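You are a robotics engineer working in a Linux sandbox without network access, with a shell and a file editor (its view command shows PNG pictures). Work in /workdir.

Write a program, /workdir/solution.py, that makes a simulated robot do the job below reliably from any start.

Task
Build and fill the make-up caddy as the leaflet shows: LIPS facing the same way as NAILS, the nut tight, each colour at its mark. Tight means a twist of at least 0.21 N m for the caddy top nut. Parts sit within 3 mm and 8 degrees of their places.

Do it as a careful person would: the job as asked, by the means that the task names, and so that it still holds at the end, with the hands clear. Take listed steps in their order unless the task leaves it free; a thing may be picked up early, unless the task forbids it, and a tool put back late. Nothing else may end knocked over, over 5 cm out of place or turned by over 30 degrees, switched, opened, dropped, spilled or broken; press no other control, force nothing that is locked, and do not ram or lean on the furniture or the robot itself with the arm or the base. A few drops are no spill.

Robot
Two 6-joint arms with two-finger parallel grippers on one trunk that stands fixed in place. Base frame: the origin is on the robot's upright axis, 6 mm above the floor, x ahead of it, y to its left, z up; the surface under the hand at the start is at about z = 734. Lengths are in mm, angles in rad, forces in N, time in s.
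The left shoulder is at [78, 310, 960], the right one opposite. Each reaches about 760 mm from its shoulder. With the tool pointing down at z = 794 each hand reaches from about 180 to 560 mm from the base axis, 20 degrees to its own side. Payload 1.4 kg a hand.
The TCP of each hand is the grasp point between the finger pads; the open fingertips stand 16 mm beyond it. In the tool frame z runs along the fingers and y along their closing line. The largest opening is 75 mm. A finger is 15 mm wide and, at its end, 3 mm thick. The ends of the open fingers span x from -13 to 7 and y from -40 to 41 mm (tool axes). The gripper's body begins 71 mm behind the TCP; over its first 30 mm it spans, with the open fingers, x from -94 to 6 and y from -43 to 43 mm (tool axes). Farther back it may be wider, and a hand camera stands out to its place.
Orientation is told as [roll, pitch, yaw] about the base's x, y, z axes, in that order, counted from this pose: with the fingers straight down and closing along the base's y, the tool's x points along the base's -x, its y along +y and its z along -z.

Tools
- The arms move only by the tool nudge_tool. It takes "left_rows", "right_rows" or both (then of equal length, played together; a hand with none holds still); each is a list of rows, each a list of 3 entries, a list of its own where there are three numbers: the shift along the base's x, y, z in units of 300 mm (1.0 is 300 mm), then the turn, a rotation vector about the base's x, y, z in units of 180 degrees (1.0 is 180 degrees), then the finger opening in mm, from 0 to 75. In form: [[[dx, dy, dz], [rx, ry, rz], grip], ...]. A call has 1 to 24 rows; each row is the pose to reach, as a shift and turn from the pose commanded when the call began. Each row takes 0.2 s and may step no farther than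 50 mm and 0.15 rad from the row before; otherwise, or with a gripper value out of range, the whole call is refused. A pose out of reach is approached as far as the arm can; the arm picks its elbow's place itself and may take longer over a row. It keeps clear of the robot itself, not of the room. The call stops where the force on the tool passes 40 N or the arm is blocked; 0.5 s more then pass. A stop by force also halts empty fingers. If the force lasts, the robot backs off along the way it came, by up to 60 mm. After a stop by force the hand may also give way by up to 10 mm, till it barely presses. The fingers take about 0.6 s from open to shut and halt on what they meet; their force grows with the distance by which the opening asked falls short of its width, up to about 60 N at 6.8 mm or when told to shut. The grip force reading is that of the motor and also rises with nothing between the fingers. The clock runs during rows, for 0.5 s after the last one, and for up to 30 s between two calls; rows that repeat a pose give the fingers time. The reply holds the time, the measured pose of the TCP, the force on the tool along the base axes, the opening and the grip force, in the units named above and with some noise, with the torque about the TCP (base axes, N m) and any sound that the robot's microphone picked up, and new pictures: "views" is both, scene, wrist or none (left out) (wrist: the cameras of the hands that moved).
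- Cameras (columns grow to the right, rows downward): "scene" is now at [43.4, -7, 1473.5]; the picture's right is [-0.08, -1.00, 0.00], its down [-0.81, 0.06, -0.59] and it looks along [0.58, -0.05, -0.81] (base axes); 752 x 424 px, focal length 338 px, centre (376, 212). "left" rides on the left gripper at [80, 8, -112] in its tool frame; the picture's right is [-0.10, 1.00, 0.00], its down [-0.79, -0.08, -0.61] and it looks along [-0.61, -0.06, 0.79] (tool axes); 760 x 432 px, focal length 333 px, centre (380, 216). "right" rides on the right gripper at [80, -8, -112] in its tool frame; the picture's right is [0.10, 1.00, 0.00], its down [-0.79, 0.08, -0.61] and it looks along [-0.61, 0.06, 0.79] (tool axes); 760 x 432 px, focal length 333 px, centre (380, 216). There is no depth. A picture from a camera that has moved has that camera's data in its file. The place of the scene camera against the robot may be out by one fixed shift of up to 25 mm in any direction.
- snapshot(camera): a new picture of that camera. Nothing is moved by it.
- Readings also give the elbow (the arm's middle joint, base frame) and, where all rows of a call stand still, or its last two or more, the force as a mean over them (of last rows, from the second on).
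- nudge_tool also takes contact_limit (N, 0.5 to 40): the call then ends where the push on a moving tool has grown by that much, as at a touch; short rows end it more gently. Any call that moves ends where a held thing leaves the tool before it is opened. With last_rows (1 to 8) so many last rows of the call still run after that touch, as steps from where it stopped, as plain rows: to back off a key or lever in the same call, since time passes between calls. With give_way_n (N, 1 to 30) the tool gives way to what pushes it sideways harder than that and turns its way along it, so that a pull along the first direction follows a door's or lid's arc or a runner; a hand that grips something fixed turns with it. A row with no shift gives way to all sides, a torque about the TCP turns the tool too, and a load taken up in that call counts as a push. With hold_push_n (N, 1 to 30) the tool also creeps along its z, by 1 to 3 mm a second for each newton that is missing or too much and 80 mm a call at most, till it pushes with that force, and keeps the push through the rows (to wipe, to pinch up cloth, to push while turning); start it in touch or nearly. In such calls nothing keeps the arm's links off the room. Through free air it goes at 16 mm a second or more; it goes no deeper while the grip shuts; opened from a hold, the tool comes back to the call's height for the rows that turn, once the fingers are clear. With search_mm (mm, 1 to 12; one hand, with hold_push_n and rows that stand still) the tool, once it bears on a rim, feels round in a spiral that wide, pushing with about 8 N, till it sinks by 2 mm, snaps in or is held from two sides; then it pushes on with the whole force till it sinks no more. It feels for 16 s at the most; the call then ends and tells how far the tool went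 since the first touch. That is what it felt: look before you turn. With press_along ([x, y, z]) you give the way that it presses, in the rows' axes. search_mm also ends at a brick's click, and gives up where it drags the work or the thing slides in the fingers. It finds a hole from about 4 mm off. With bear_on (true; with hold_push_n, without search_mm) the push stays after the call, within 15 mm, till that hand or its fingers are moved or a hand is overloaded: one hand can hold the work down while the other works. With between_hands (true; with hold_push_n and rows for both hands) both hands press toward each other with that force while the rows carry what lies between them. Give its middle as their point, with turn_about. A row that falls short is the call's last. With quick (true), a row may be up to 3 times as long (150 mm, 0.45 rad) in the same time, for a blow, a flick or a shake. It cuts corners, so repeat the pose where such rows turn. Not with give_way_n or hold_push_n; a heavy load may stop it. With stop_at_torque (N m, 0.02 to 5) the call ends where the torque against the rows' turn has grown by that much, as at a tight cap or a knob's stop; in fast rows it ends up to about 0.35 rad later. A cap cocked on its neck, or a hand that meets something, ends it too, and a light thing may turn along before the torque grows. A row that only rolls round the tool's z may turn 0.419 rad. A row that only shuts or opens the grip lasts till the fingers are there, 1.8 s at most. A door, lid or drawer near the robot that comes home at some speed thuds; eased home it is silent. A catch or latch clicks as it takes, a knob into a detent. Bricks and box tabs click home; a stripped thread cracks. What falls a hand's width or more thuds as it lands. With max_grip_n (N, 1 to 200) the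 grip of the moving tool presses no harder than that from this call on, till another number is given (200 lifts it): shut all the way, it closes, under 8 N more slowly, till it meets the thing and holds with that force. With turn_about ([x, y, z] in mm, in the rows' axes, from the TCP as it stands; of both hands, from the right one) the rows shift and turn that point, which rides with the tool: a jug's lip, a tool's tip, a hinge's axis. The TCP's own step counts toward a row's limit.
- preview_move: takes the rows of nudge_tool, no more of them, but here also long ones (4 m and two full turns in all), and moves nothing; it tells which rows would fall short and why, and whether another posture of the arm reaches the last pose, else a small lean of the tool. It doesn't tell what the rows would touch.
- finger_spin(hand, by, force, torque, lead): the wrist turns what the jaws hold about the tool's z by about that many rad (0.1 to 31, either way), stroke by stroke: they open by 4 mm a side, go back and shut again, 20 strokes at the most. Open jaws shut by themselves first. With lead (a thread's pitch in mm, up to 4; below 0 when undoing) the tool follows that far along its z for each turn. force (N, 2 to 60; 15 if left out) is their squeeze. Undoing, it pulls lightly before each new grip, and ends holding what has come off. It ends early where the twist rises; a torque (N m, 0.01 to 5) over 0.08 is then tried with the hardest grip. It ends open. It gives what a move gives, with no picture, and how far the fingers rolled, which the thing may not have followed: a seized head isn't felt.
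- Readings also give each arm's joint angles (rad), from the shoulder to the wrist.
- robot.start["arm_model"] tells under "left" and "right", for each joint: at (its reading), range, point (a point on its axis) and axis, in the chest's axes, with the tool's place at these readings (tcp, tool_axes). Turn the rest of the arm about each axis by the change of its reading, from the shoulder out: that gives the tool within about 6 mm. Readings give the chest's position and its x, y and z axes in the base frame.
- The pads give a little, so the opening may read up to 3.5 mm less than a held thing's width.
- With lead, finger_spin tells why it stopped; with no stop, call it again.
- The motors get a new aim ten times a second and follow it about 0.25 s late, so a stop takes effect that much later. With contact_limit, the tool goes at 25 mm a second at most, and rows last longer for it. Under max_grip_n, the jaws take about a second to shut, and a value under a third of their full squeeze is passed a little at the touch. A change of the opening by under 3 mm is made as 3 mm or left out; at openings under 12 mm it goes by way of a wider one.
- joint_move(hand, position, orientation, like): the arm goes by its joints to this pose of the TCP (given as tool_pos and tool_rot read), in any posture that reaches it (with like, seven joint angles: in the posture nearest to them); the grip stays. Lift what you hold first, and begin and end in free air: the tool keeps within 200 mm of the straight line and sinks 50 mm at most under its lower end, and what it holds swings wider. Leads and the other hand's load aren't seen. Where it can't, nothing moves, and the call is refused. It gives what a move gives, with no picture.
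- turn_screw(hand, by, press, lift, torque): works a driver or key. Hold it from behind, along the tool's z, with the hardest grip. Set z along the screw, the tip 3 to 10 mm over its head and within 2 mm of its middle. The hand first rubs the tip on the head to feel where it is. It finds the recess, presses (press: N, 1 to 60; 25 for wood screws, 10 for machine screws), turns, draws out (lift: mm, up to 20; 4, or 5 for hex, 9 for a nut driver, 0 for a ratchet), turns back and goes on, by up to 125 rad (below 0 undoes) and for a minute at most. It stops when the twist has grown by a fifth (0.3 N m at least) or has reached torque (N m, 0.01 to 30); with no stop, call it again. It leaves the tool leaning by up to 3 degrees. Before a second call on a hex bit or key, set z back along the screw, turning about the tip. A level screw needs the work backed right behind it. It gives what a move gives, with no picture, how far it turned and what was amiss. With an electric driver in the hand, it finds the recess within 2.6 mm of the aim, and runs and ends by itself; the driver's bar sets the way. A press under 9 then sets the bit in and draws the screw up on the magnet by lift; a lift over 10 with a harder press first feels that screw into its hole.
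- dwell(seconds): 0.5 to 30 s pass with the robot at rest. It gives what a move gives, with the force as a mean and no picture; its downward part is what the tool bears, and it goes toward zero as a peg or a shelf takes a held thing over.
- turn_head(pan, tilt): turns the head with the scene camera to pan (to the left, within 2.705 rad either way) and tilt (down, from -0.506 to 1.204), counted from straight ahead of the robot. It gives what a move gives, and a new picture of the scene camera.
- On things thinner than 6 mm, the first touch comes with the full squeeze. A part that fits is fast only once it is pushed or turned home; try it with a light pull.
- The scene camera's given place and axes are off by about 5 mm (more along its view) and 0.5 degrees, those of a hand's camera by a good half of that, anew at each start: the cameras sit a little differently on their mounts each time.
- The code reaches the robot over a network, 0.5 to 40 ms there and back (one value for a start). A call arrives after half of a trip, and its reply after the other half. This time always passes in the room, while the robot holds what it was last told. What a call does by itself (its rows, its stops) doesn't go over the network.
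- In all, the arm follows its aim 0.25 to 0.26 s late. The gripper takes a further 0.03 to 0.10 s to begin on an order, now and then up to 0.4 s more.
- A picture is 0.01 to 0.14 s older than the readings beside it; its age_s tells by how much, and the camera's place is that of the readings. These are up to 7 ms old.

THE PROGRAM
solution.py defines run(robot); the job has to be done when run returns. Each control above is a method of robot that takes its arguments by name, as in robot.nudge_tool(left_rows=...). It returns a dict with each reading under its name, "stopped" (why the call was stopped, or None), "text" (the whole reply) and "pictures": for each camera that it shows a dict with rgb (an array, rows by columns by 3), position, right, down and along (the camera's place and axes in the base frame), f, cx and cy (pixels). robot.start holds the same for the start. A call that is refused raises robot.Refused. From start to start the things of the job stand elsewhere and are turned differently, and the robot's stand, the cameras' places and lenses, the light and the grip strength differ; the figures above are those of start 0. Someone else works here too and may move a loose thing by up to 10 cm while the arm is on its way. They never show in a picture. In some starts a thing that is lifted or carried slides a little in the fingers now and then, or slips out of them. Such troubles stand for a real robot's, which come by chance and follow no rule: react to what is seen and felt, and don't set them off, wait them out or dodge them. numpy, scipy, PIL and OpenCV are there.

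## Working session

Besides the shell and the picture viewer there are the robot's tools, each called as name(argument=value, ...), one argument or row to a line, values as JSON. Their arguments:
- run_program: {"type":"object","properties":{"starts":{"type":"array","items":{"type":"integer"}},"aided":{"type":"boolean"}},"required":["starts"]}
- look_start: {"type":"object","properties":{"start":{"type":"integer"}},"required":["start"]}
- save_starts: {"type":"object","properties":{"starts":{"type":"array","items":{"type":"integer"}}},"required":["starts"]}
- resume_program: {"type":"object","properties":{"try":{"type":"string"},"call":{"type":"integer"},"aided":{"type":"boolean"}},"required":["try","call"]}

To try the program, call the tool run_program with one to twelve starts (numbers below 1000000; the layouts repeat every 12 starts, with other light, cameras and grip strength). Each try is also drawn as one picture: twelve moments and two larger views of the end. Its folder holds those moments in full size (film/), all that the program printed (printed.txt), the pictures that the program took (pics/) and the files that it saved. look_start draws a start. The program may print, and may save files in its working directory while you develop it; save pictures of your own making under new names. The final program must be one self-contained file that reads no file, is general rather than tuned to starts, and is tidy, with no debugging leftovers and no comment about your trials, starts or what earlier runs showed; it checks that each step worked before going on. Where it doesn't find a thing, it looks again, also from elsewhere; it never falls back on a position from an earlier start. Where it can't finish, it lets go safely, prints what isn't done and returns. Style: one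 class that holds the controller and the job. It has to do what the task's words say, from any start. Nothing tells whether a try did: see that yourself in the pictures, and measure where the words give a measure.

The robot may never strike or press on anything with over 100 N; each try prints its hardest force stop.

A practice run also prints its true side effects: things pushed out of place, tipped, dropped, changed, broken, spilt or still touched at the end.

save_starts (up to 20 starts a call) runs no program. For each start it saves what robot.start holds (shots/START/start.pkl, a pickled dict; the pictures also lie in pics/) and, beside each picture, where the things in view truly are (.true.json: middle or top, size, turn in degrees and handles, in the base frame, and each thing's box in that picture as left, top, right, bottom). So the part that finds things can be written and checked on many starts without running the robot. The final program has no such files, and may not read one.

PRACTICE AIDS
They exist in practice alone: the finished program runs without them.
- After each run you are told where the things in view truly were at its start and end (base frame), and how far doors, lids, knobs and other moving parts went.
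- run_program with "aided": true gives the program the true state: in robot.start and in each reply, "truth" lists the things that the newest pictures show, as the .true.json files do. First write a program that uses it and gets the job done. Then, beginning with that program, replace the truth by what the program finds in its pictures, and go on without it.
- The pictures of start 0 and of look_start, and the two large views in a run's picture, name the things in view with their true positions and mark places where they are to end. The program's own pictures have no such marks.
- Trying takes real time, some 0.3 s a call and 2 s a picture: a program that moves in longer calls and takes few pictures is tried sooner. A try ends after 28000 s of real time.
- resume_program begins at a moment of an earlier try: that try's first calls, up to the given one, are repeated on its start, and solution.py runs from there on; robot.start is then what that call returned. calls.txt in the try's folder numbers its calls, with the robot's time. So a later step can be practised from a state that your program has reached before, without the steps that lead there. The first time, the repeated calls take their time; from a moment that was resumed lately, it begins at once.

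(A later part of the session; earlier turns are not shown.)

```bash
cd /workdir/dev/src; cat p1.py p2.py p3.py
```

```text
"""Builds and fills the make-up caddy.

Known outlines are fitted to the pictures. One Kalman filter holds the poses of the things
together with the errors of the arms and cameras, so every look also calibrates the robot.
The base is drawn within reach of both hands; then the parts go in, in the leaflet's order.
Poses are 4 x 4 matrices, twists are [shift, rotation vector]; mm, rad, N.
"""
import math
from functools import lru_cache
from itertools import groupby, product
from types import SimpleNamespace as Record

import cv2
import numpy as np
from scipy.linalg import block_diag
from scipy.optimize import linear_sum_assignment
from scipy.spatial.transform import Rotation

# ---------------------------------------------------------------- poses

X, Y, Z = 0, 1, 2
UP = np.array([0.0, 0.0, 1.0])
IDENTITY = np.eye(4)
DOWN = np.diag([-1.0, 1.0, -1.0, 1.0])
DEG = math.pi / 180
QUARTER = math.pi / 2
norm = np.linalg.norm


def unit(v):
    return v / np.maximum(norm(v, axis=-1, keepdims=True), 1e-12)


def wrap(angle, period=2 * math.pi):
    return (angle + period / 2) % period - period / 2


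def shift(x=0.0, y=0.0, z=0.0):
    pose = np.eye(4)
    pose[:3, 3] = x, y, z
    return pose


def turn(axis, angle):
    pose = np.eye(4)
    i, j = (axis + 1) % 3, (axis + 2) % 3
    pose[i, i] = pose[j, j] = math.cos(angle)
    pose[j, i], pose[i, j] = math.sin(angle), -math.sin(angle)
    return pose


def from_twist(twist):
    """The pose of a twist, or the poses of an array of them."""
    twist = np.array(twist, float)
    pose = np.tile(IDENTITY, twist.shape[:-1] + (1, 1))
    pose[..., :3, :3] = Rotation.from_rotvec(twist[..., 3:]).as_matrix()
    pose[..., :3, 3] = twist[..., :3]
    return pose


def to_twist(pose):
    return np.r_[pose[:3, 3], Rotation.from_matrix(pose[:3, :3]).as_rotvec()]


def turn_about(point, rotation):
    return from_twist(np.r_[point, rotation]) @ shift(*-np.asarray(point))


def inverse(pose):
    result = np.eye(4)
    result[:3, :3] = pose[:3, :3].T
    result[:3, 3] = -pose[:3, 3] @ pose[:3, :3]
    return result


def apply(pose, points):
    return points @ pose[:3, :3].T + pose[:3, 3]


def adjoint(pose):
    """Carries a small twist from a pose's own axes into its parent's."""
    result = np.zeros((6, 6))
    result[:3, :3] = result[3:, 3:] = pose[:3, :3]
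    result[:3, 3:] = np.cross(pose[:3, 3], pose[:3, :3].T).T
    return result


def yaw_of(pose):
    return math.atan2(pose[1, 0], pose[0, 0])


def tilt_of(pose):
    return math.acos(min(1.0, max(-1.0, pose[2, 2])))


def spread(sigma, axes=IDENTITY):
    """The covariance of a twist with these deviations in the frame axes."""
    root = adjoint(axes) * sigma
    return root @ root.T


# ---------------------------------------------------------------- the arms
# side is 1 for the left arm and -1 for the right one; poses count from the arm's first joint.

SIDES = {"left": 1, "right": -1}
JOINT_RANGE = np.array([[-2.58, -1.53, 0.42, -1.535, 0.2, -2.059], [3.01, 2.05, 3.0, 1.535, 2.94, 2.059]])
JOINT_STIFFNESS = np.array([80.0, 80.0, 80.0, 12.0, 10.0, 10.0])  # N m / rad
JOINT_FRICTION = np.array([5.0, 11.0, 8.0, 10.0, 10.0, 9.0]) / 1000  # lag behind the command
TREMBLE = JOINT_FRICTION * [1, 1, -1, 1, 1, 1]
JOINT_PLAY = np.array([3.0, 0.5, 0.2, 0.5, 1.2, 0.8]) / 1000
JOINT_WOBBLE = np.array([3.0, 2.0, 3.0, 3.0, 4.0, 4.0]) / 1000
JOINT_FLEX = np.array([0.0, 0.7, 0.0, 7.0, 15.0, 5.0]) / 1000  # rad / N m, not in the readings
JOINT_ERROR = np.array([20.0, 10.0, 14.0, 55.0, 30.0, 35.0]) / 1000
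LINK_MASS = np.array([0.0, 1.5, 1.0, 0.47, 0.4, 0.7])
RAISED = np.array([-0.35, 1.45, 1.0, QUARTER, 0.0])  # the joints after the first, with the hand held high
FOLDED = np.array([-0.3, 1.75])  # the shoulder and the elbow of an arm that waits
PAST_FINGERS = np.array([0.0, -0.28, 0.96])  # the middle of a hand camera's free view
UPPER_ARM, FOREARM, FOREARM_BEND = 264.0, math.hypot(60, 245), math.atan2(60, 245)


def shoulder_pose(side):
    return shift(60, 300 * side, 960)


def arm_chain(side, q):
    """The tool's pose, and a point on and the direction of each joint's axis."""
    links = (((0, 0, 0), Z, -side), ((20, 0, 0), Y, 1), ((0, 0, UPPER_ARM), Y, 1),
             ((-60, 0, 245), Y, 1), ((0, 0, 74), X, -side), ((0, 0, 0), Y, 1))
    pose, points, axes = IDENTITY, [], []
    for (offset, axis, sense), angle in zip(links, q):
        pose = pose @ shift(*offset) @ turn(axis, sense * angle)
        points.append(pose[:3, 3])
        axes.append(sense * pose[:3, axis])
    return pose @ shift(44, -166.3 * side) @ turn(X, side * QUARTER), np.array(points), np.array(axes)


def arm_jacobian(side, q):
    _, points, axes = arm_chain(side, q)
    return np.c_[np.cross(points, axes), axes].T


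def arm_joints(side, pose):
    """The joint angles for a tool pose, or None if it is too far."""
    wrist = pose[:3, 3] - 44 * pose[:3, X] - 166.3 * pose[:3, Z]
    heading = math.atan2(wrist[Y], wrist[X])
    local = turn(Z, -heading) @ pose
    swing = math.acos(min(1.0, max(-1.0, -side * local[Y, Z])))
    pitch = math.atan2(local[X, Z], local[Z, Z]) % (2 * math.pi)
    out = math.hypot(wrist[X], wrist[Y]) - 20 - 74 * math.sin(pitch)
    up = wrist[Z] - 74 * math.cos(pitch)
    cosine = (out ** 2 + up ** 2 - UPPER_ARM ** 2 - FOREARM ** 2) / (2 * UPPER_ARM * FOREARM)
    if abs(cosine) > 1:
        return None
    bend = math.acos(cosine)
    shoulder = math.atan2(out, up) - math.atan2(FOREARM * math.sin(bend), UPPER_ARM + FOREARM * cosine)
    elbow = bend + FOREARM_BEND
    x = (turn(X, side * swing) @ turn(Y, -pitch) @ local)[:3, X]
    return np.array([-side * heading, shoulder, elbow, pitch - shoulder - elbow, swing,
                     math.atan2(-x[Z], x[X])])


def arm_sag(side, q):
    """How far the arm's weight bends each joint beyond its reading."""
    tool, points, axes = arm_chain(side, q)
    centres = np.vstack([(points[:-1] + points[1:]) / 2, apply(tool, np.array([-34, 0, -96]))])
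    outer = np.triu(np.ones((6, 6))) * LINK_MASS
    lever = outer @ centres - outer.sum(1)[:, None] * points
    return JOINT_FLEX * 9.81e-3 * (lever[:, X] * axes[:, Y] - lever[:, Y] * axes[:, X])


def read_joints(reply, name):
    """The joint readings, sharpened by the finer readings of the tool's and the elbow's place."""
    side = SIDES[name]
    q = np.array(reply[name + "_joint angles"], float)[[0, 1, 3, 4, 5, 6]]
    tool, points, axes = arm_chain(side, q)
    origin = shoulder_pose(side)[:3, 3]
    rotation = Rotation.from_euler("xyz", reply[name + "_tool_rot"]).as_matrix() @ DOWN[:3, :3]
    slope = np.vstack([np.eye(6) / 0.001, np.cross(axes, tool[:3, 3] - points).T / 0.1, axes.T / 0.001,
                       np.cross(axes, points[2] - points).T * (np.arange(6) < 2) / 0.1])
    miss = np.r_[np.zeros(6), (reply[name + "_tool_pos"] - origin - tool[:3, 3]) / 0.1,
                 Rotation.from_matrix(rotation @ tool[:3, :3].T).as_rotvec() / 0.001,
                 (reply[name + "_elbow"] - origin - points[2]) / 0.1]
    return q + np.linalg.lstsq(slope, miss, rcond=None)[0]


def pointing(point, yaw, tilt=0.0):
    """A tool pose at point, its fingers tilted from straight down toward the heading yaw."""
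    return shift(*point) @ turn(Z, yaw) @ turn(Y, -tilt) @ DOWN


def camera_pose(picture):
    pose = shift(*picture["position"])
    u, _, v = np.linalg.svd(np.array([picture["right"], picture["down"], picture["along"]]).T)
    pose[:3, :3] = u @ v
    return pose


def finger_section(z):
    """A finger's back edge (its front edge is at x = 7) and its thickness at this z of the tool."""
    return (np.interp(z, [-60, -36, 0, 16], [-94, -51, -18.5, -4]),
            np.interp(z, [-56, -12, 16], [27, 7.6, 3]))


@lru_cache(maxsize=None)
def hand_balls(side, gap):
    """The hand as balls [x, y, z, radius] in the tool's frame."""
    balls = []
    for z in (16, 11, 6, 0, -7, -15, -24, -34, -45):
        back, thickness = finger_section(z)
        for x, y, sign in product(np.linspace(back, 7, 2 + int((7 - back) / 10)), (0, thickness), (1, -1)):
            balls.append((x, sign * (gap / 2 + y), z, 0))
    half = max(48, gap / 2 + 27) - 10
    balls += [(x, y, z, 10) for x, y, z in product(np.linspace(-84, -3, 5), np.linspace(-half, half, 6),
                                                   (-62, -80, -98))]
    balls += [(-44, 0, z, 45) for z in (-125, -165)]
    balls += [(89, 8 * side, -123, 22), (60, 8 * side, -135, 16), (30, 8 * side, -130, 16)]
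    return np.array(balls)


# ---------------------------------------------------------------- the things
# Each has its origin in the middle of its foot. NAILS and LIPS face -y; a divider's low end is +x.

BASE_TOP, POST_TOP, STUD_TOP = 22.2, 106.5, 123.4
TIER_TOP, TRAY_FLOOR, RAIL_TOP, NUT_GRIP = 17.7, 5.5, 18.0, 22.0
SLOT_FLOOR, VARNISH_FLOOR, TIER_SEAT, NUT_SEAT, LIPSTICK_FLOOR = 9.0, 9.2, 93.8, 111.3, 4.8
# How a part enters its seat, corner first: the seat's depth, and along its x and y the corner's
# place, how far short of the walls it comes down, its dip in degrees and the push toward the walls.
ENTRIES = {"divider": (BASE_TOP - SLOT_FLOOR, (36, 3), (4.5, 1), (5, 0), (2, 1.5)),
           "varnish": (BASE_TOP - VARNISH_FLOOR, (15, 15), (3.5, 3.5), (7, 7), (1.8, 1.8)),
           "lipstick": (TIER_TOP - LIPSTICK_FLOOR, (10, 10), (2.5, 2.5), (8, 8), (1.8, 1.8)),
           "tier": (STUD_TOP - TIER_SEAT, (0, 0), (0, 0), (0, 0), (0, 0)),
           "nut": (STUD_TOP - NUT_SEAT, (0, 0), (0, 0), (0, 0), (0, 0))}
VARNISH_POCKETS = {"green": (70, 68), "blue": (-70, 68), "yellow": (70, -68), "teal": (-70, -68)}
LIPSTICK_POCKETS = {"brown": (40, 29), "purple": (0, 29), "red": (-40, 29),
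                    "orange": (40, -29), "pink": (0, -29), "beige": (-40, -29)}
# Hue and its tolerance in degrees, then the ranges of saturation and of brightness (table = 1).
COLOURS = {"wood": (36, 14, 0.14, 0.85, 0.12, 9), "brass": (42, 14, 0.3, 1.1, 0.1, 9),
           "tray": (205, 180, -1, 0.5, 0.05, 0.72), "green": (120, 35, 0.2, 1.1, 0.08, 9),
           "blue": (222, 18, 0.3, 1.1, 0.08, 9), "yellow": (51, 12, 0.35, 1.1, 0.2, 9),
           "teal": (178, 20, 0.25, 1.1, 0.1, 9), "brown": (15, 14, 0.3, 1.1, 0.06, 0.9),
           "purple": (280, 25, 0.25, 1.1, 0.1, 9), "red": (0, 11, 0.5, 1.1, 0.15, 9),
           "orange": (26, 16, 0.5, 1.1, 0.25, 9), "pink": (335, 17, 0.18, 0.75, 0.25, 9),
           "beige": (29, 16, 0.1, 0.55, 0.3, 9)}
# Hue, saturation and brightness of the lipsticks' sides, which tell the similar ones apart.
LIPSTICK_TINTS = {"brown": (12, 0.62, 0.2), "purple": (276, 0.58, 0.41), "red": (0, 0.74, 0.55),
                  "orange": (18, 0.79, 0.62), "pink": (343, 0.46, 0.75), "beige": (25, 0.4, 0.7)}
MARK_TINTS = dict(LIPSTICK_TINTS, green=(112, 0.5, 0.6), blue=(223, 0.6, 0.7), yellow=(50, 0.7, 0.9),
                  teal=(181, 0.6, 0.7))


def rectangle(width, depth, x=0.0, y=0.0):
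    return np.array([[1, 1], [-1, 1], [-1, -1], [1, -1]]) * [width / 2, depth / 2] + [x, y]


def ring(radius, x=0.0, y=0.0, corners=16):
    angles = np.arange(corners) * 2 * math.pi / corners
    return np.c_[x + radius * np.cos(angles), y + radius * np.sin(angles)]


def rounded(width, depth, radius):
    centres = rectangle(width - 2 * radius, depth - 2 * radius)
    return np.vstack([np.roll(ring(radius, *c), -4 * k, 0)[:5] for k, c in enumerate(centres)])


def level(polygon, z):
    return np.c_[polygon, np.full(len(polygon), z)]


def solid(low, high, bevel=0.0, foot=1.0, painted=3):
    """A convex body between two polygons, grown by bevel.

    foot weighs the lower polygon's edges; painted counts which of sides, top and foot have the thing's colour.
    """
    low_next, high_next = np.roll(low, -1, 0), np.roll(high, -1, 0)
    sides, up = unit(np.cross(low_next - low, high - low)), unit(high.mean(0) - low.mean(0))
    edges, skin = [], []
    for i, side in enumerate(sides):
        edges += [(low[i], high[i], sides[i - 1], side, bevel, 1.0),
                  (high[i], high_next[i], up, side, bevel, 1.0),
                  (low[i], low_next[i], -up, side, bevel, foot)]
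        for a, b in product((0.25, 0.75), (0.2, 0.5, 0.8)) if len(low) < 6 else [(0.5, 0.3 + i % 2 * 0.4)]:
            below, above = low[i] + a * (low_next[i] - low[i]), high[i] + a * (high_next[i] - high[i])
            skin += [np.r_[below + b * (above - below) + bevel * side, side],
                     np.r_[above + b * (high.mean(0) - above) + bevel * up, up],
                     np.r_[below + b * (low.mean(0) - below) - bevel * up, -up]][:painted]
    normals, corners = np.vstack([sides, up, -up]), np.vstack([low, high])
    offsets = (normals * np.vstack([low, high[0], low[0]])).sum(1) + bevel
    body = Record(normals=normals, offsets=offsets, centre=corners.mean(0),
                  radius=norm(corners - corners.mean(0), axis=1).max() + 2 * bevel)
    return edges, skin, [body]


def prism(polygon, bottom, top, **options):
    return solid(level(polygon, bottom), level(polygon, top), **options)


def drawing(polygon, z, weight=1.0):
    """A closed line on a top face."""
    points = level(polygon, z)
    return [(a, b, UP, UP, 0.0, weight) for a, b in zip(points, np.roll(points, -1, 0))], [], []


def edge_samples(edges, step):
    rows = []
    for a, b, first, second, bevel, weight in edges:
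        count = max(1, int(norm(b - a) / step)) if weight else 0
        rows += [np.r_[a + (b - a) * (i + 0.5) / count, (b - a) / count, first, second, bevel, weight]
                 for i in range(count)]
    rows = np.array(rows, np.float32)
    cosine = (rows[:, 6:9] * rows[:, 9:12]).sum(1)
    return Record(points=rows[:, :3], along=rows[:, 3:6], first=rows[:, 6:9], second=rows[:, 9:12],
                  bevel=rows[:, 12:13], weight=rows[:, 13], sharp=(cosine < 0.85) | (cosine > 0.9999))


def make_shape(pieces, step, boxes=(), turns=1, spots=()):
    """boxes (x, y, width, depth, bottom, top) bound it; its outline repeats turns times round z."""
    edges, skin, bodies = (sum((piece[k] for piece in pieces), []) for k in range(3))
    fine, skin = edge_samples(edges, step), np.reshape(skin, (-1, 6))
    for body in bodies:
        skin = skin[((skin[:, :3] + 3 * skin[:, 3:]) @ body.normals.T - body.offsets).max(1) > 1]
    low, high = (fine.points - fine.bevel).min(0), (fine.points + fine.bevel).max(0)
    boxes = np.array([(x, y, (a + b) / 2, w / 2, d / 2, (b - a) / 2) for x, y, w, d, a, b in boxes])
    return Record(fine=fine, coarse=edge_samples(edges, 3.5 * step), skin=skin,
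                  bodies=bodies, boxes=boxes, turns=turns, spots=spots, size=float(norm(high - low)),
                  centre=bodies[0].centre if bodies else (low + high) / 2)


def base_shape():
    spots = [(colour, (np.sign(x) * 33.63, np.sign(y) * 73.5, BASE_TOP))
             for colour, (x, y) in VARNISH_POCKETS.items()]
    pieces = [prism(rounded(210, 200, 11.8), 2.6, BASE_TOP, foot=0.3),
              prism(rectangle(8.2, 8.2), BASE_TOP, POST_TOP - 1.9, bevel=1.9, foot=0, painted=0),
< truncated lines 333-442 >
...             opening=opening, cost=cost) for point, yaw, tilt, width, opening, cost in table]


# ---------------------------------------------------------------- pictures
# Here all poses are in the camera's frame. A blocker is a (pose, shape) that may hide something.

DIRECTIONS = 8
DEPTH_CELL = 3
GOOD_FIT, SURE_FIT = 0.52, 0.68


def make_view(picture):
    rgb = np.asarray(picture["rgb"], np.float32)[..., :3]
    soft = cv2.GaussianBlur(rgb, (0, 0), 1.0)
    some = soft[::4, ::4].reshape(-1, 3) + 1
    pale = some[(some.min(1) > 0.72 * some.max(1)) & (some.max(1) > 90) & (some.max(1) < 250)]
    pale = pale[np.argsort(-pale[:, 1])[:len(pale) // 3]]
    white = np.median(pale, axis=0) if len(pale) > 100 else np.full(3, 200, np.float32)
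    covered = np.ones(rgb.shape[:2], np.uint8)
    covered[3:-3, 3:-3] = 0
    return Record(f=float(picture["f"]), centre=np.array([picture["cx"], picture["cy"]], np.float32) - 0.5,
                  rgb=cv2.GaussianBlur(rgb, (0, 0), 0.6), soft=soft, white=white, covered=covered,
                  distances=None, colours={})


def project(view, points):
    return points[..., :2] / np.maximum(points[..., 2:], 1) * view.f + view.centre


def project_along(view, points, along):
    z = np.maximum(points[..., 2:], 1)
    return (along[..., :2] - points[..., :2] / z * along[..., 2:]) * (view.f / z)


def pixel_index(view, pixels):
    rows, columns = view.covered.shape
    return (np.clip(pixels[..., 1] + 0.5, 0, rows - 1).astype(int),
            np.clip(pixels[..., 0] + 0.5, 0, columns - 1).astype(int))


def pixel_rays(view, rows, columns):
    return np.c_[(np.c_[columns.ravel(), rows.ravel()] - view.centre) / view.f, np.ones(rows.size)]


def cover_hand(view, tool, gap):
    """Marks the pixels that a hand's fingers and their rail fill."""
    half = max(48, gap / 2 + 27)
    parts = [list(product((7, -60), (half, -half), (-52, -100)))]
    for sign, levels in product((1, -1), ((15.5, -12), (-12, -56))):
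        parts.append([(x, sign * (gap / 2 + y), z) for z in levels
                      for x, y in ((7, 0), (7, finger_section(z)[1]), (max(finger_section(z)[0], -70), 0))])
    mask = np.zeros_like(view.covered)
    for part in parts:
        points = apply(tool, np.array(part, float))
        if points[:, Z].min() > 20:
            cv2.fillConvexPoly(mask, cv2.convexHull(project(view, points).round().astype(np.int32)), 1)
    view.covered |= cv2.dilate(mask, np.ones((7, 7), np.uint8))


def cover_balls(view, pose, balls):
    for centre, radius in zip(apply(pose, balls[:, :3]), balls[:, 3]):
        if centre[Z] > 2 * radius:
            across = np.linalg.svd(centre[None])[2][1:]
            cv2.fillConvexPoly(view.covered, project(view, centre + ring(radius) @ across).astype(np.int32), 1)


def colour_map(view, colour):
    """How well each pixel matches a colour, from 0 to 1. Glare gives one half."""
    if colour == "lipstick" and colour not in view.colours:
        view.colours[colour] = np.maximum.reduce([colour_map(view, each) for each in LIPSTICK_TINTS])
    if colour not in view.colours:
        hue, tolerance, pale, deep, dark, bright = COLOURS[colour]
        typical = cv2.cvtColor(np.float32([[[hue, max(pale + deep, 0) / 2, 1]]]), cv2.COLOR_HSV2RGB)
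        rgb, burnt = view.soft / view.white, view.soft > 240
        unburnt = np.clip(typical * np.maximum.reduce(cv2.split(rgb / typical))[..., None], rgb, 1.4 * rgb)
        match = 0.5 * (np.minimum.reduce(cv2.split(view.soft / np.minimum(view.white + 5, 228))) > 1)
        for h, s, v in (cv2.split(cv2.cvtColor(image, cv2.COLOR_RGB2HSV))
                        for image in (rgb, np.where(burnt, unburnt, rgb))):
            inside = np.minimum.reduce([(tolerance - np.abs(wrap(h - hue, 360))) / 6, (s - pale) / 0.08,
                                        (deep - s) / 0.1, (v - dark) / 0.05, (bright - v) / 0.1])
            match = np.clip(inside + 0.5, match, 1)
        view.colours[colour] = match
    return view.colours[colour]


def edge_distances(view):
    """For each direction, every pixel's distance to the nearest edge that runs that way."""
    if view.distances is None:
        slopes = [cv2.Sobel(view.soft, cv2.CV_32F, *order) for order in ((1, 0), (0, 1))]
        channel = (slopes[0] ** 2 + slopes[1] ** 2).argmax(2)[..., None]
        dx, dy = (np.take_along_axis(slope, channel, 2)[..., 0] for slope in slopes)
        edges = cv2.Canny(dx.astype(np.int16), dy.astype(np.int16), 20, 40, L2gradient=True) > 0
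        direction = np.arctan2(dx, -dy) * DIRECTIONS / math.pi
        view.distances = np.array([
            cv2.distanceTransform((~edges | (np.abs(wrap(direction - k, DIRECTIONS)) > 1)).astype(np.uint8),
                                  cv2.DIST_L2, 3) for k in range(DIRECTIONS)])
    return view.distances


def first_hit(blockers, rays):
    """The multiple of each ray at which it first meets a blocker."""
    nearest, directions = np.full(len(rays), np.inf), unit(rays)
    for pose, shape in blockers:
        eye = inverse(pose)[:3, 3]
        for body in shape.bodies:
            centre = apply(pose, body.centre)
            near = np.flatnonzero(centre @ centre - (directions @ centre) ** 2 < body.radius ** 2)
            if len(near):
                rate = rays[near] @ (pose[:3, :3] @ body.normals.T) + 1e-12
                crossing = (body.offsets - body.normals @ eye) / rate
                enter, leave = np.where(rate < 0, crossing, 0).max(1), np.where(rate > 0, crossing, np.inf).min(1)
                nearest[near] = np.minimum(nearest[near], np.where(enter < leave, enter, np.inf))
    return nearest


def depth_map(view, blockers):
    """How far each pixel sees before it meets a blocker or the hand."""
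    height, width = view.covered.shape
    rows, columns = np.mgrid[1:height + 1:DEPTH_CELL, 1:width + 1:DEPTH_CELL]
    depth = first_hit(blockers, pixel_rays(view, rows, columns)).reshape(rows.shape)
    depth = depth.repeat(DEPTH_CELL, 0).repeat(DEPTH_CELL, 1)[:height, :width]
    return np.where(view.covered, -np.inf, depth)


def rate_poses(view, shape, colour, poses, scale, depth):
    """How well many poses agree with the edges (to within scale pixels) and the colour."""
    edges, skin, rates = shape.coarse, shape.skin.astype(np.float32), []
    corners = edges.points + edges.bevel * unit(edges.first + edges.second)
    for batch in np.array_split(poses.astype(np.float32), 1 + len(poses) // 300):
        axes, places = batch[:, :3, :3].transpose(0, 2, 1), batch[:, None, :3, 3]
        eyes = -(axes * places).sum(2)
        first, second = (eyes @ n.T > (edges.points * n).sum(1) for n in (edges.first, edges.second))
        points = corners @ axes + places
        along = project_along(view, points, edges.along @ axes)
        weight = ((first ^ second) | (first & edges.sharp)) * edges.weight * np.hypot(along[..., 0], along[..., 1])
        direction = np.rint(np.arctan2(along[..., 1], along[..., 0]) * (DIRECTIONS / math.pi)).astype(int)
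        index = pixel_index(view, project(view, points))
        match = 1 / (1 + (edge_distances(view)[(direction % DIRECTIONS,) + index] / scale) ** 2)
        rate = (weight * np.where(points[..., Z] < depth[index] + 3, match, 0.35)).sum(1) / (weight.sum(1) + 1e-6)
        if colour:
            points = skin[:, :3] @ axes + places
            index = pixel_index(view, project(view, points))
            weight = np.maximum(eyes @ skin[:, 3:].T - (skin[:, :3] * skin[:, 3:]).sum(1), 0)
            match = np.where(points[..., Z] < depth[index] + 3, colour_map(view, colour)[index], 0.5)
            rate += 0.5 * (weight * match).sum(1) / (weight.sum(1) + 1e-6)
        rates.append(rate)
    return np.concatenate(rates)


def pixel_slopes(view, pose, points, normals):
    """How far points of a shape move along normals of the picture for a twist of the shape."""
    seen = apply(pose, points)
    z = np.maximum(seen[:, 2:], 20)
    slope = view.f * np.c_[normals / z, -(normals * seen[:, :2]).sum(1, keepdims=True) / z ** 2] @ pose[:3, :3]
    return np.c_[slope, np.cross(points, slope)]


def outline(view, shape, pose, blockers=()):
    """The edge points of a shape that the camera sees, and what share of all of them these are."""
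    edges = shape.fine
    sight = unit(inverse(pose)[:3, 3] - edges.points)
    first, second = (sight * edges.first).sum(1), (sight * edges.second).sum(1)
    rim = first * second < 0
    outward, across = unit(edges.first + edges.second), unit(np.cross(sight, edges.along))
    across *= np.sign((across * outward).sum(1, keepdims=True))
    points = edges.points + edges.bevel * np.where(rim[:, None], across, outward)
    keep = rim | ((np.minimum(first, second) > 0.12) & edges.sharp)
    weight = (edges.weight * np.where(rim | (edges.bevel[:, 0] == 0), 1, 0.1))[keep]
    points = points[keep]
    seen = apply(pose, points)
    pixels, along = project(view, seen), project_along(view, seen, edges.along[keep] @ pose[:3, :3].T)
    keep = (seen[:, Z] > 20) & (view.covered[pixel_index(view, pixels)] == 0)
    keep[keep] = first_hit(blockers, seen[keep]) > 0.99
    length = norm(along[keep], axis=1)
    return Record(points=points[keep], pixels=pixels[keep], normals=unit(along[keep])[:, ::-1] * [1, -1],
                  weight=weight[keep] * np.minimum(length / 4, 1), length=weight[keep] @ length,
                  share=weight[keep].sum() / (weight.sum() + 1e-6))


def edge_peaks(view, line, reach):
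    """The offsets and strengths of the three strongest edges across each point of an outline."""
    steps = np.arange(-reach - 1, reach + 1.01, 0.5)
    profile = 0
    for aside in (-1.5, 0, 1.5):
        start = line.pixels + aside * line.normals[:, ::-1] * [1, -1]
        at = (start[:, None] + steps[:, None] * line.normals[:, None]).astype(np.float32)
        profile = profile + cv2.remap(view.rgb, at, None, cv2.INTER_CUBIC, borderMode=cv2.BORDER_REPLICATE) / 3
    slope = norm(profile[:, 2:] - profile[:, :-2], axis=2)
    before, here, after = slope[:, :-2], slope[:, 1:-1], slope[:, 2:]
    strength = np.where((here >= before) & (here > after) & (here > 6), here, 0)
    offset = steps[2:-2] + np.clip(0.25 * (before - after) / np.minimum(before - 2 * here + after, -1e-6), -1, 1)
    best = np.argsort(-strength, axis=1)[:, :3]
    return np.take_along_axis(offset, best, 1), np.minimum(np.take_along_axis(strength, best, 1) / 20, 1)


def visible_skin(view, shape, pose, blockers):
    """The pixels of a shape's painted faces, with weights."""
    points = apply(pose, shape.skin[:, :3])
    index = pixel_index(view, project(view, points))
    facing = -(unit(points) * (shape.skin[:, 3:] @ pose[:3, :3].T)).sum(1)
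    return index, np.maximum(facing - 0.1, 0) * (view.covered[index] == 0) * (first_hit(blockers, points) > 0.99)


def refine(view, shape, colour, expected, prior, pose, blockers):
    """Draws a shape from pose onto the nearest edges. Gives None if too little of it shows."""
    stiffness = np.linalg.inv(prior)
    for scales in ((2.5, 2.0, 1.5), (1.2, 1.0, 0.8), (0.6, 0.6, 0.6)):
        line = outline(view, shape, pose, blockers)
        if line.length < 30:
            return None
        offsets, strengths = edge_peaks(view, line, round(2 * scales[0] + 1))
        for scale in scales:
            moved = ((project(view, apply(pose, line.points)) - line.pixels) * line.normals).sum(1)
            pull = strengths / (1 + ((offsets - moved[:, None]) / scale) ** 2) ** 2
            pick = np.arange(len(pull)), pull.argmax(1)
            miss, weight = offsets[pick] - moved, line.weight * pull[pick] / 0.35 ** 2
            slopes = pixel_slopes(view, pose, line.points, line.normals)
            information = slopes.T @ (slopes * weight[:, None])
            force = slopes.T @ (weight * miss) - stiffness @ to_twist(inverse(expected) @ pose)
            pose = pose @ from_twist(np.linalg.solve(information + stiffness, force))
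    twist = to_twist(inverse(expected) @ pose)
    edges = line.weight @ (np.minimum(2 * strengths[pick], 1) / (1 + (miss / 0.9) ** 4)) / line.weight.sum()
    paint = 1.0
    if colour:
        index, weight = visible_skin(view, shape, pose, blockers)
        paint = (weight @ colour_map(view, colour)[index] + 0.3) / (weight.sum() + 0.5)
    surprise = math.sqrt(twist @ stiffness @ twist)
    return Record(pose=pose, twist=twist, information=information, edges=edges, paint=paint, share=line.share,
                  length=line.length, surprise=surprise,
                  quality=edges - max(0.0, 0.55 - paint) - 0.004 * surprise ** 2)


def fit_shape(view, shape, colour, expected, prior, blockers, depth=None):
    """The best fit near the expected pose; a wide prior is first searched with a swarm of poses."""
    line = outline(view, shape, expected, blockers)
    if line.length < 30:
        return None
    slopes = pixel_slopes(view, expected, line.points, line.normals)
    metric, stiffness = slopes.T @ slopes / len(slopes), np.linalg.inv(prior)
    scale = math.sqrt(np.trace(metric @ prior))
    starts = [np.zeros(6)]
    if scale > 1.5:
        random = np.random.default_rng(0)
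        depth = depth_map(view, blockers) if depth is None else depth
        swarm = random.standard_normal((int(min(120 * scale, 3000)), 6)) @ np.linalg.cholesky(prior).T * 1.3
        scale = min(max(scale / 3, 2.0), 12.0)
        while True:
            rates = rate_poses(view, shape, colour, expected @ from_twist(swarm), scale, depth)
            swarm = swarm[np.argsort(0.003 * ((swarm @ stiffness) * swarm).sum(1) - rates)]
            if scale < 1.2:
                break
            jitter = np.linalg.cholesky(np.linalg.inv(3 * stiffness + 3 * metric / scale ** 2))
            swarm = np.vstack([swarm[:25], swarm[:25].repeat(14, 0) + random.standard_normal((350, 6)) @ jitter.T])
            scale *= 0.75
        while len(swarm) and len(starts) < 3:
            starts.append(swarm[0])
            apart = swarm - swarm[0]
            swarm = swarm[((apart @ metric) * apart).sum(1) > 2.5 ** 2]
    fits = [refine(view, shape, colour, expected, prior, expected @ from_twist(start), blockers) for start in starts]
    return max(filter(None, fits), key=lambda fit: fit.quality, default=None)


def spot_match(view, shape, pose, blockers):
    """How well the colours at a shape's marks correlate with the true ones; 0 if too few show."""
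    points = apply(pose, np.array([at for _, at in shape.spots]))
    index = pixel_index(view, project(view, points))
    shown = (view.covered[index] == 0) & (first_hit(blockers, points) > 0.99) & (unit(points) @ pose[:3, Z] < -0.3)
    if shown.sum() <= len(shown) / 2:
        return 0.0
    true = cv2.cvtColor(np.float32([[MARK_TINTS[colour] for colour, _ in shape.spots]]), cv2.COLOR_HSV2RGB)[0]
    a, b = (unit((rgb[shown] - rgb[shown].mean(0)).ravel()) for rgb in (true, view.rgb[index] / view.white))
    return float(a @ b)
```

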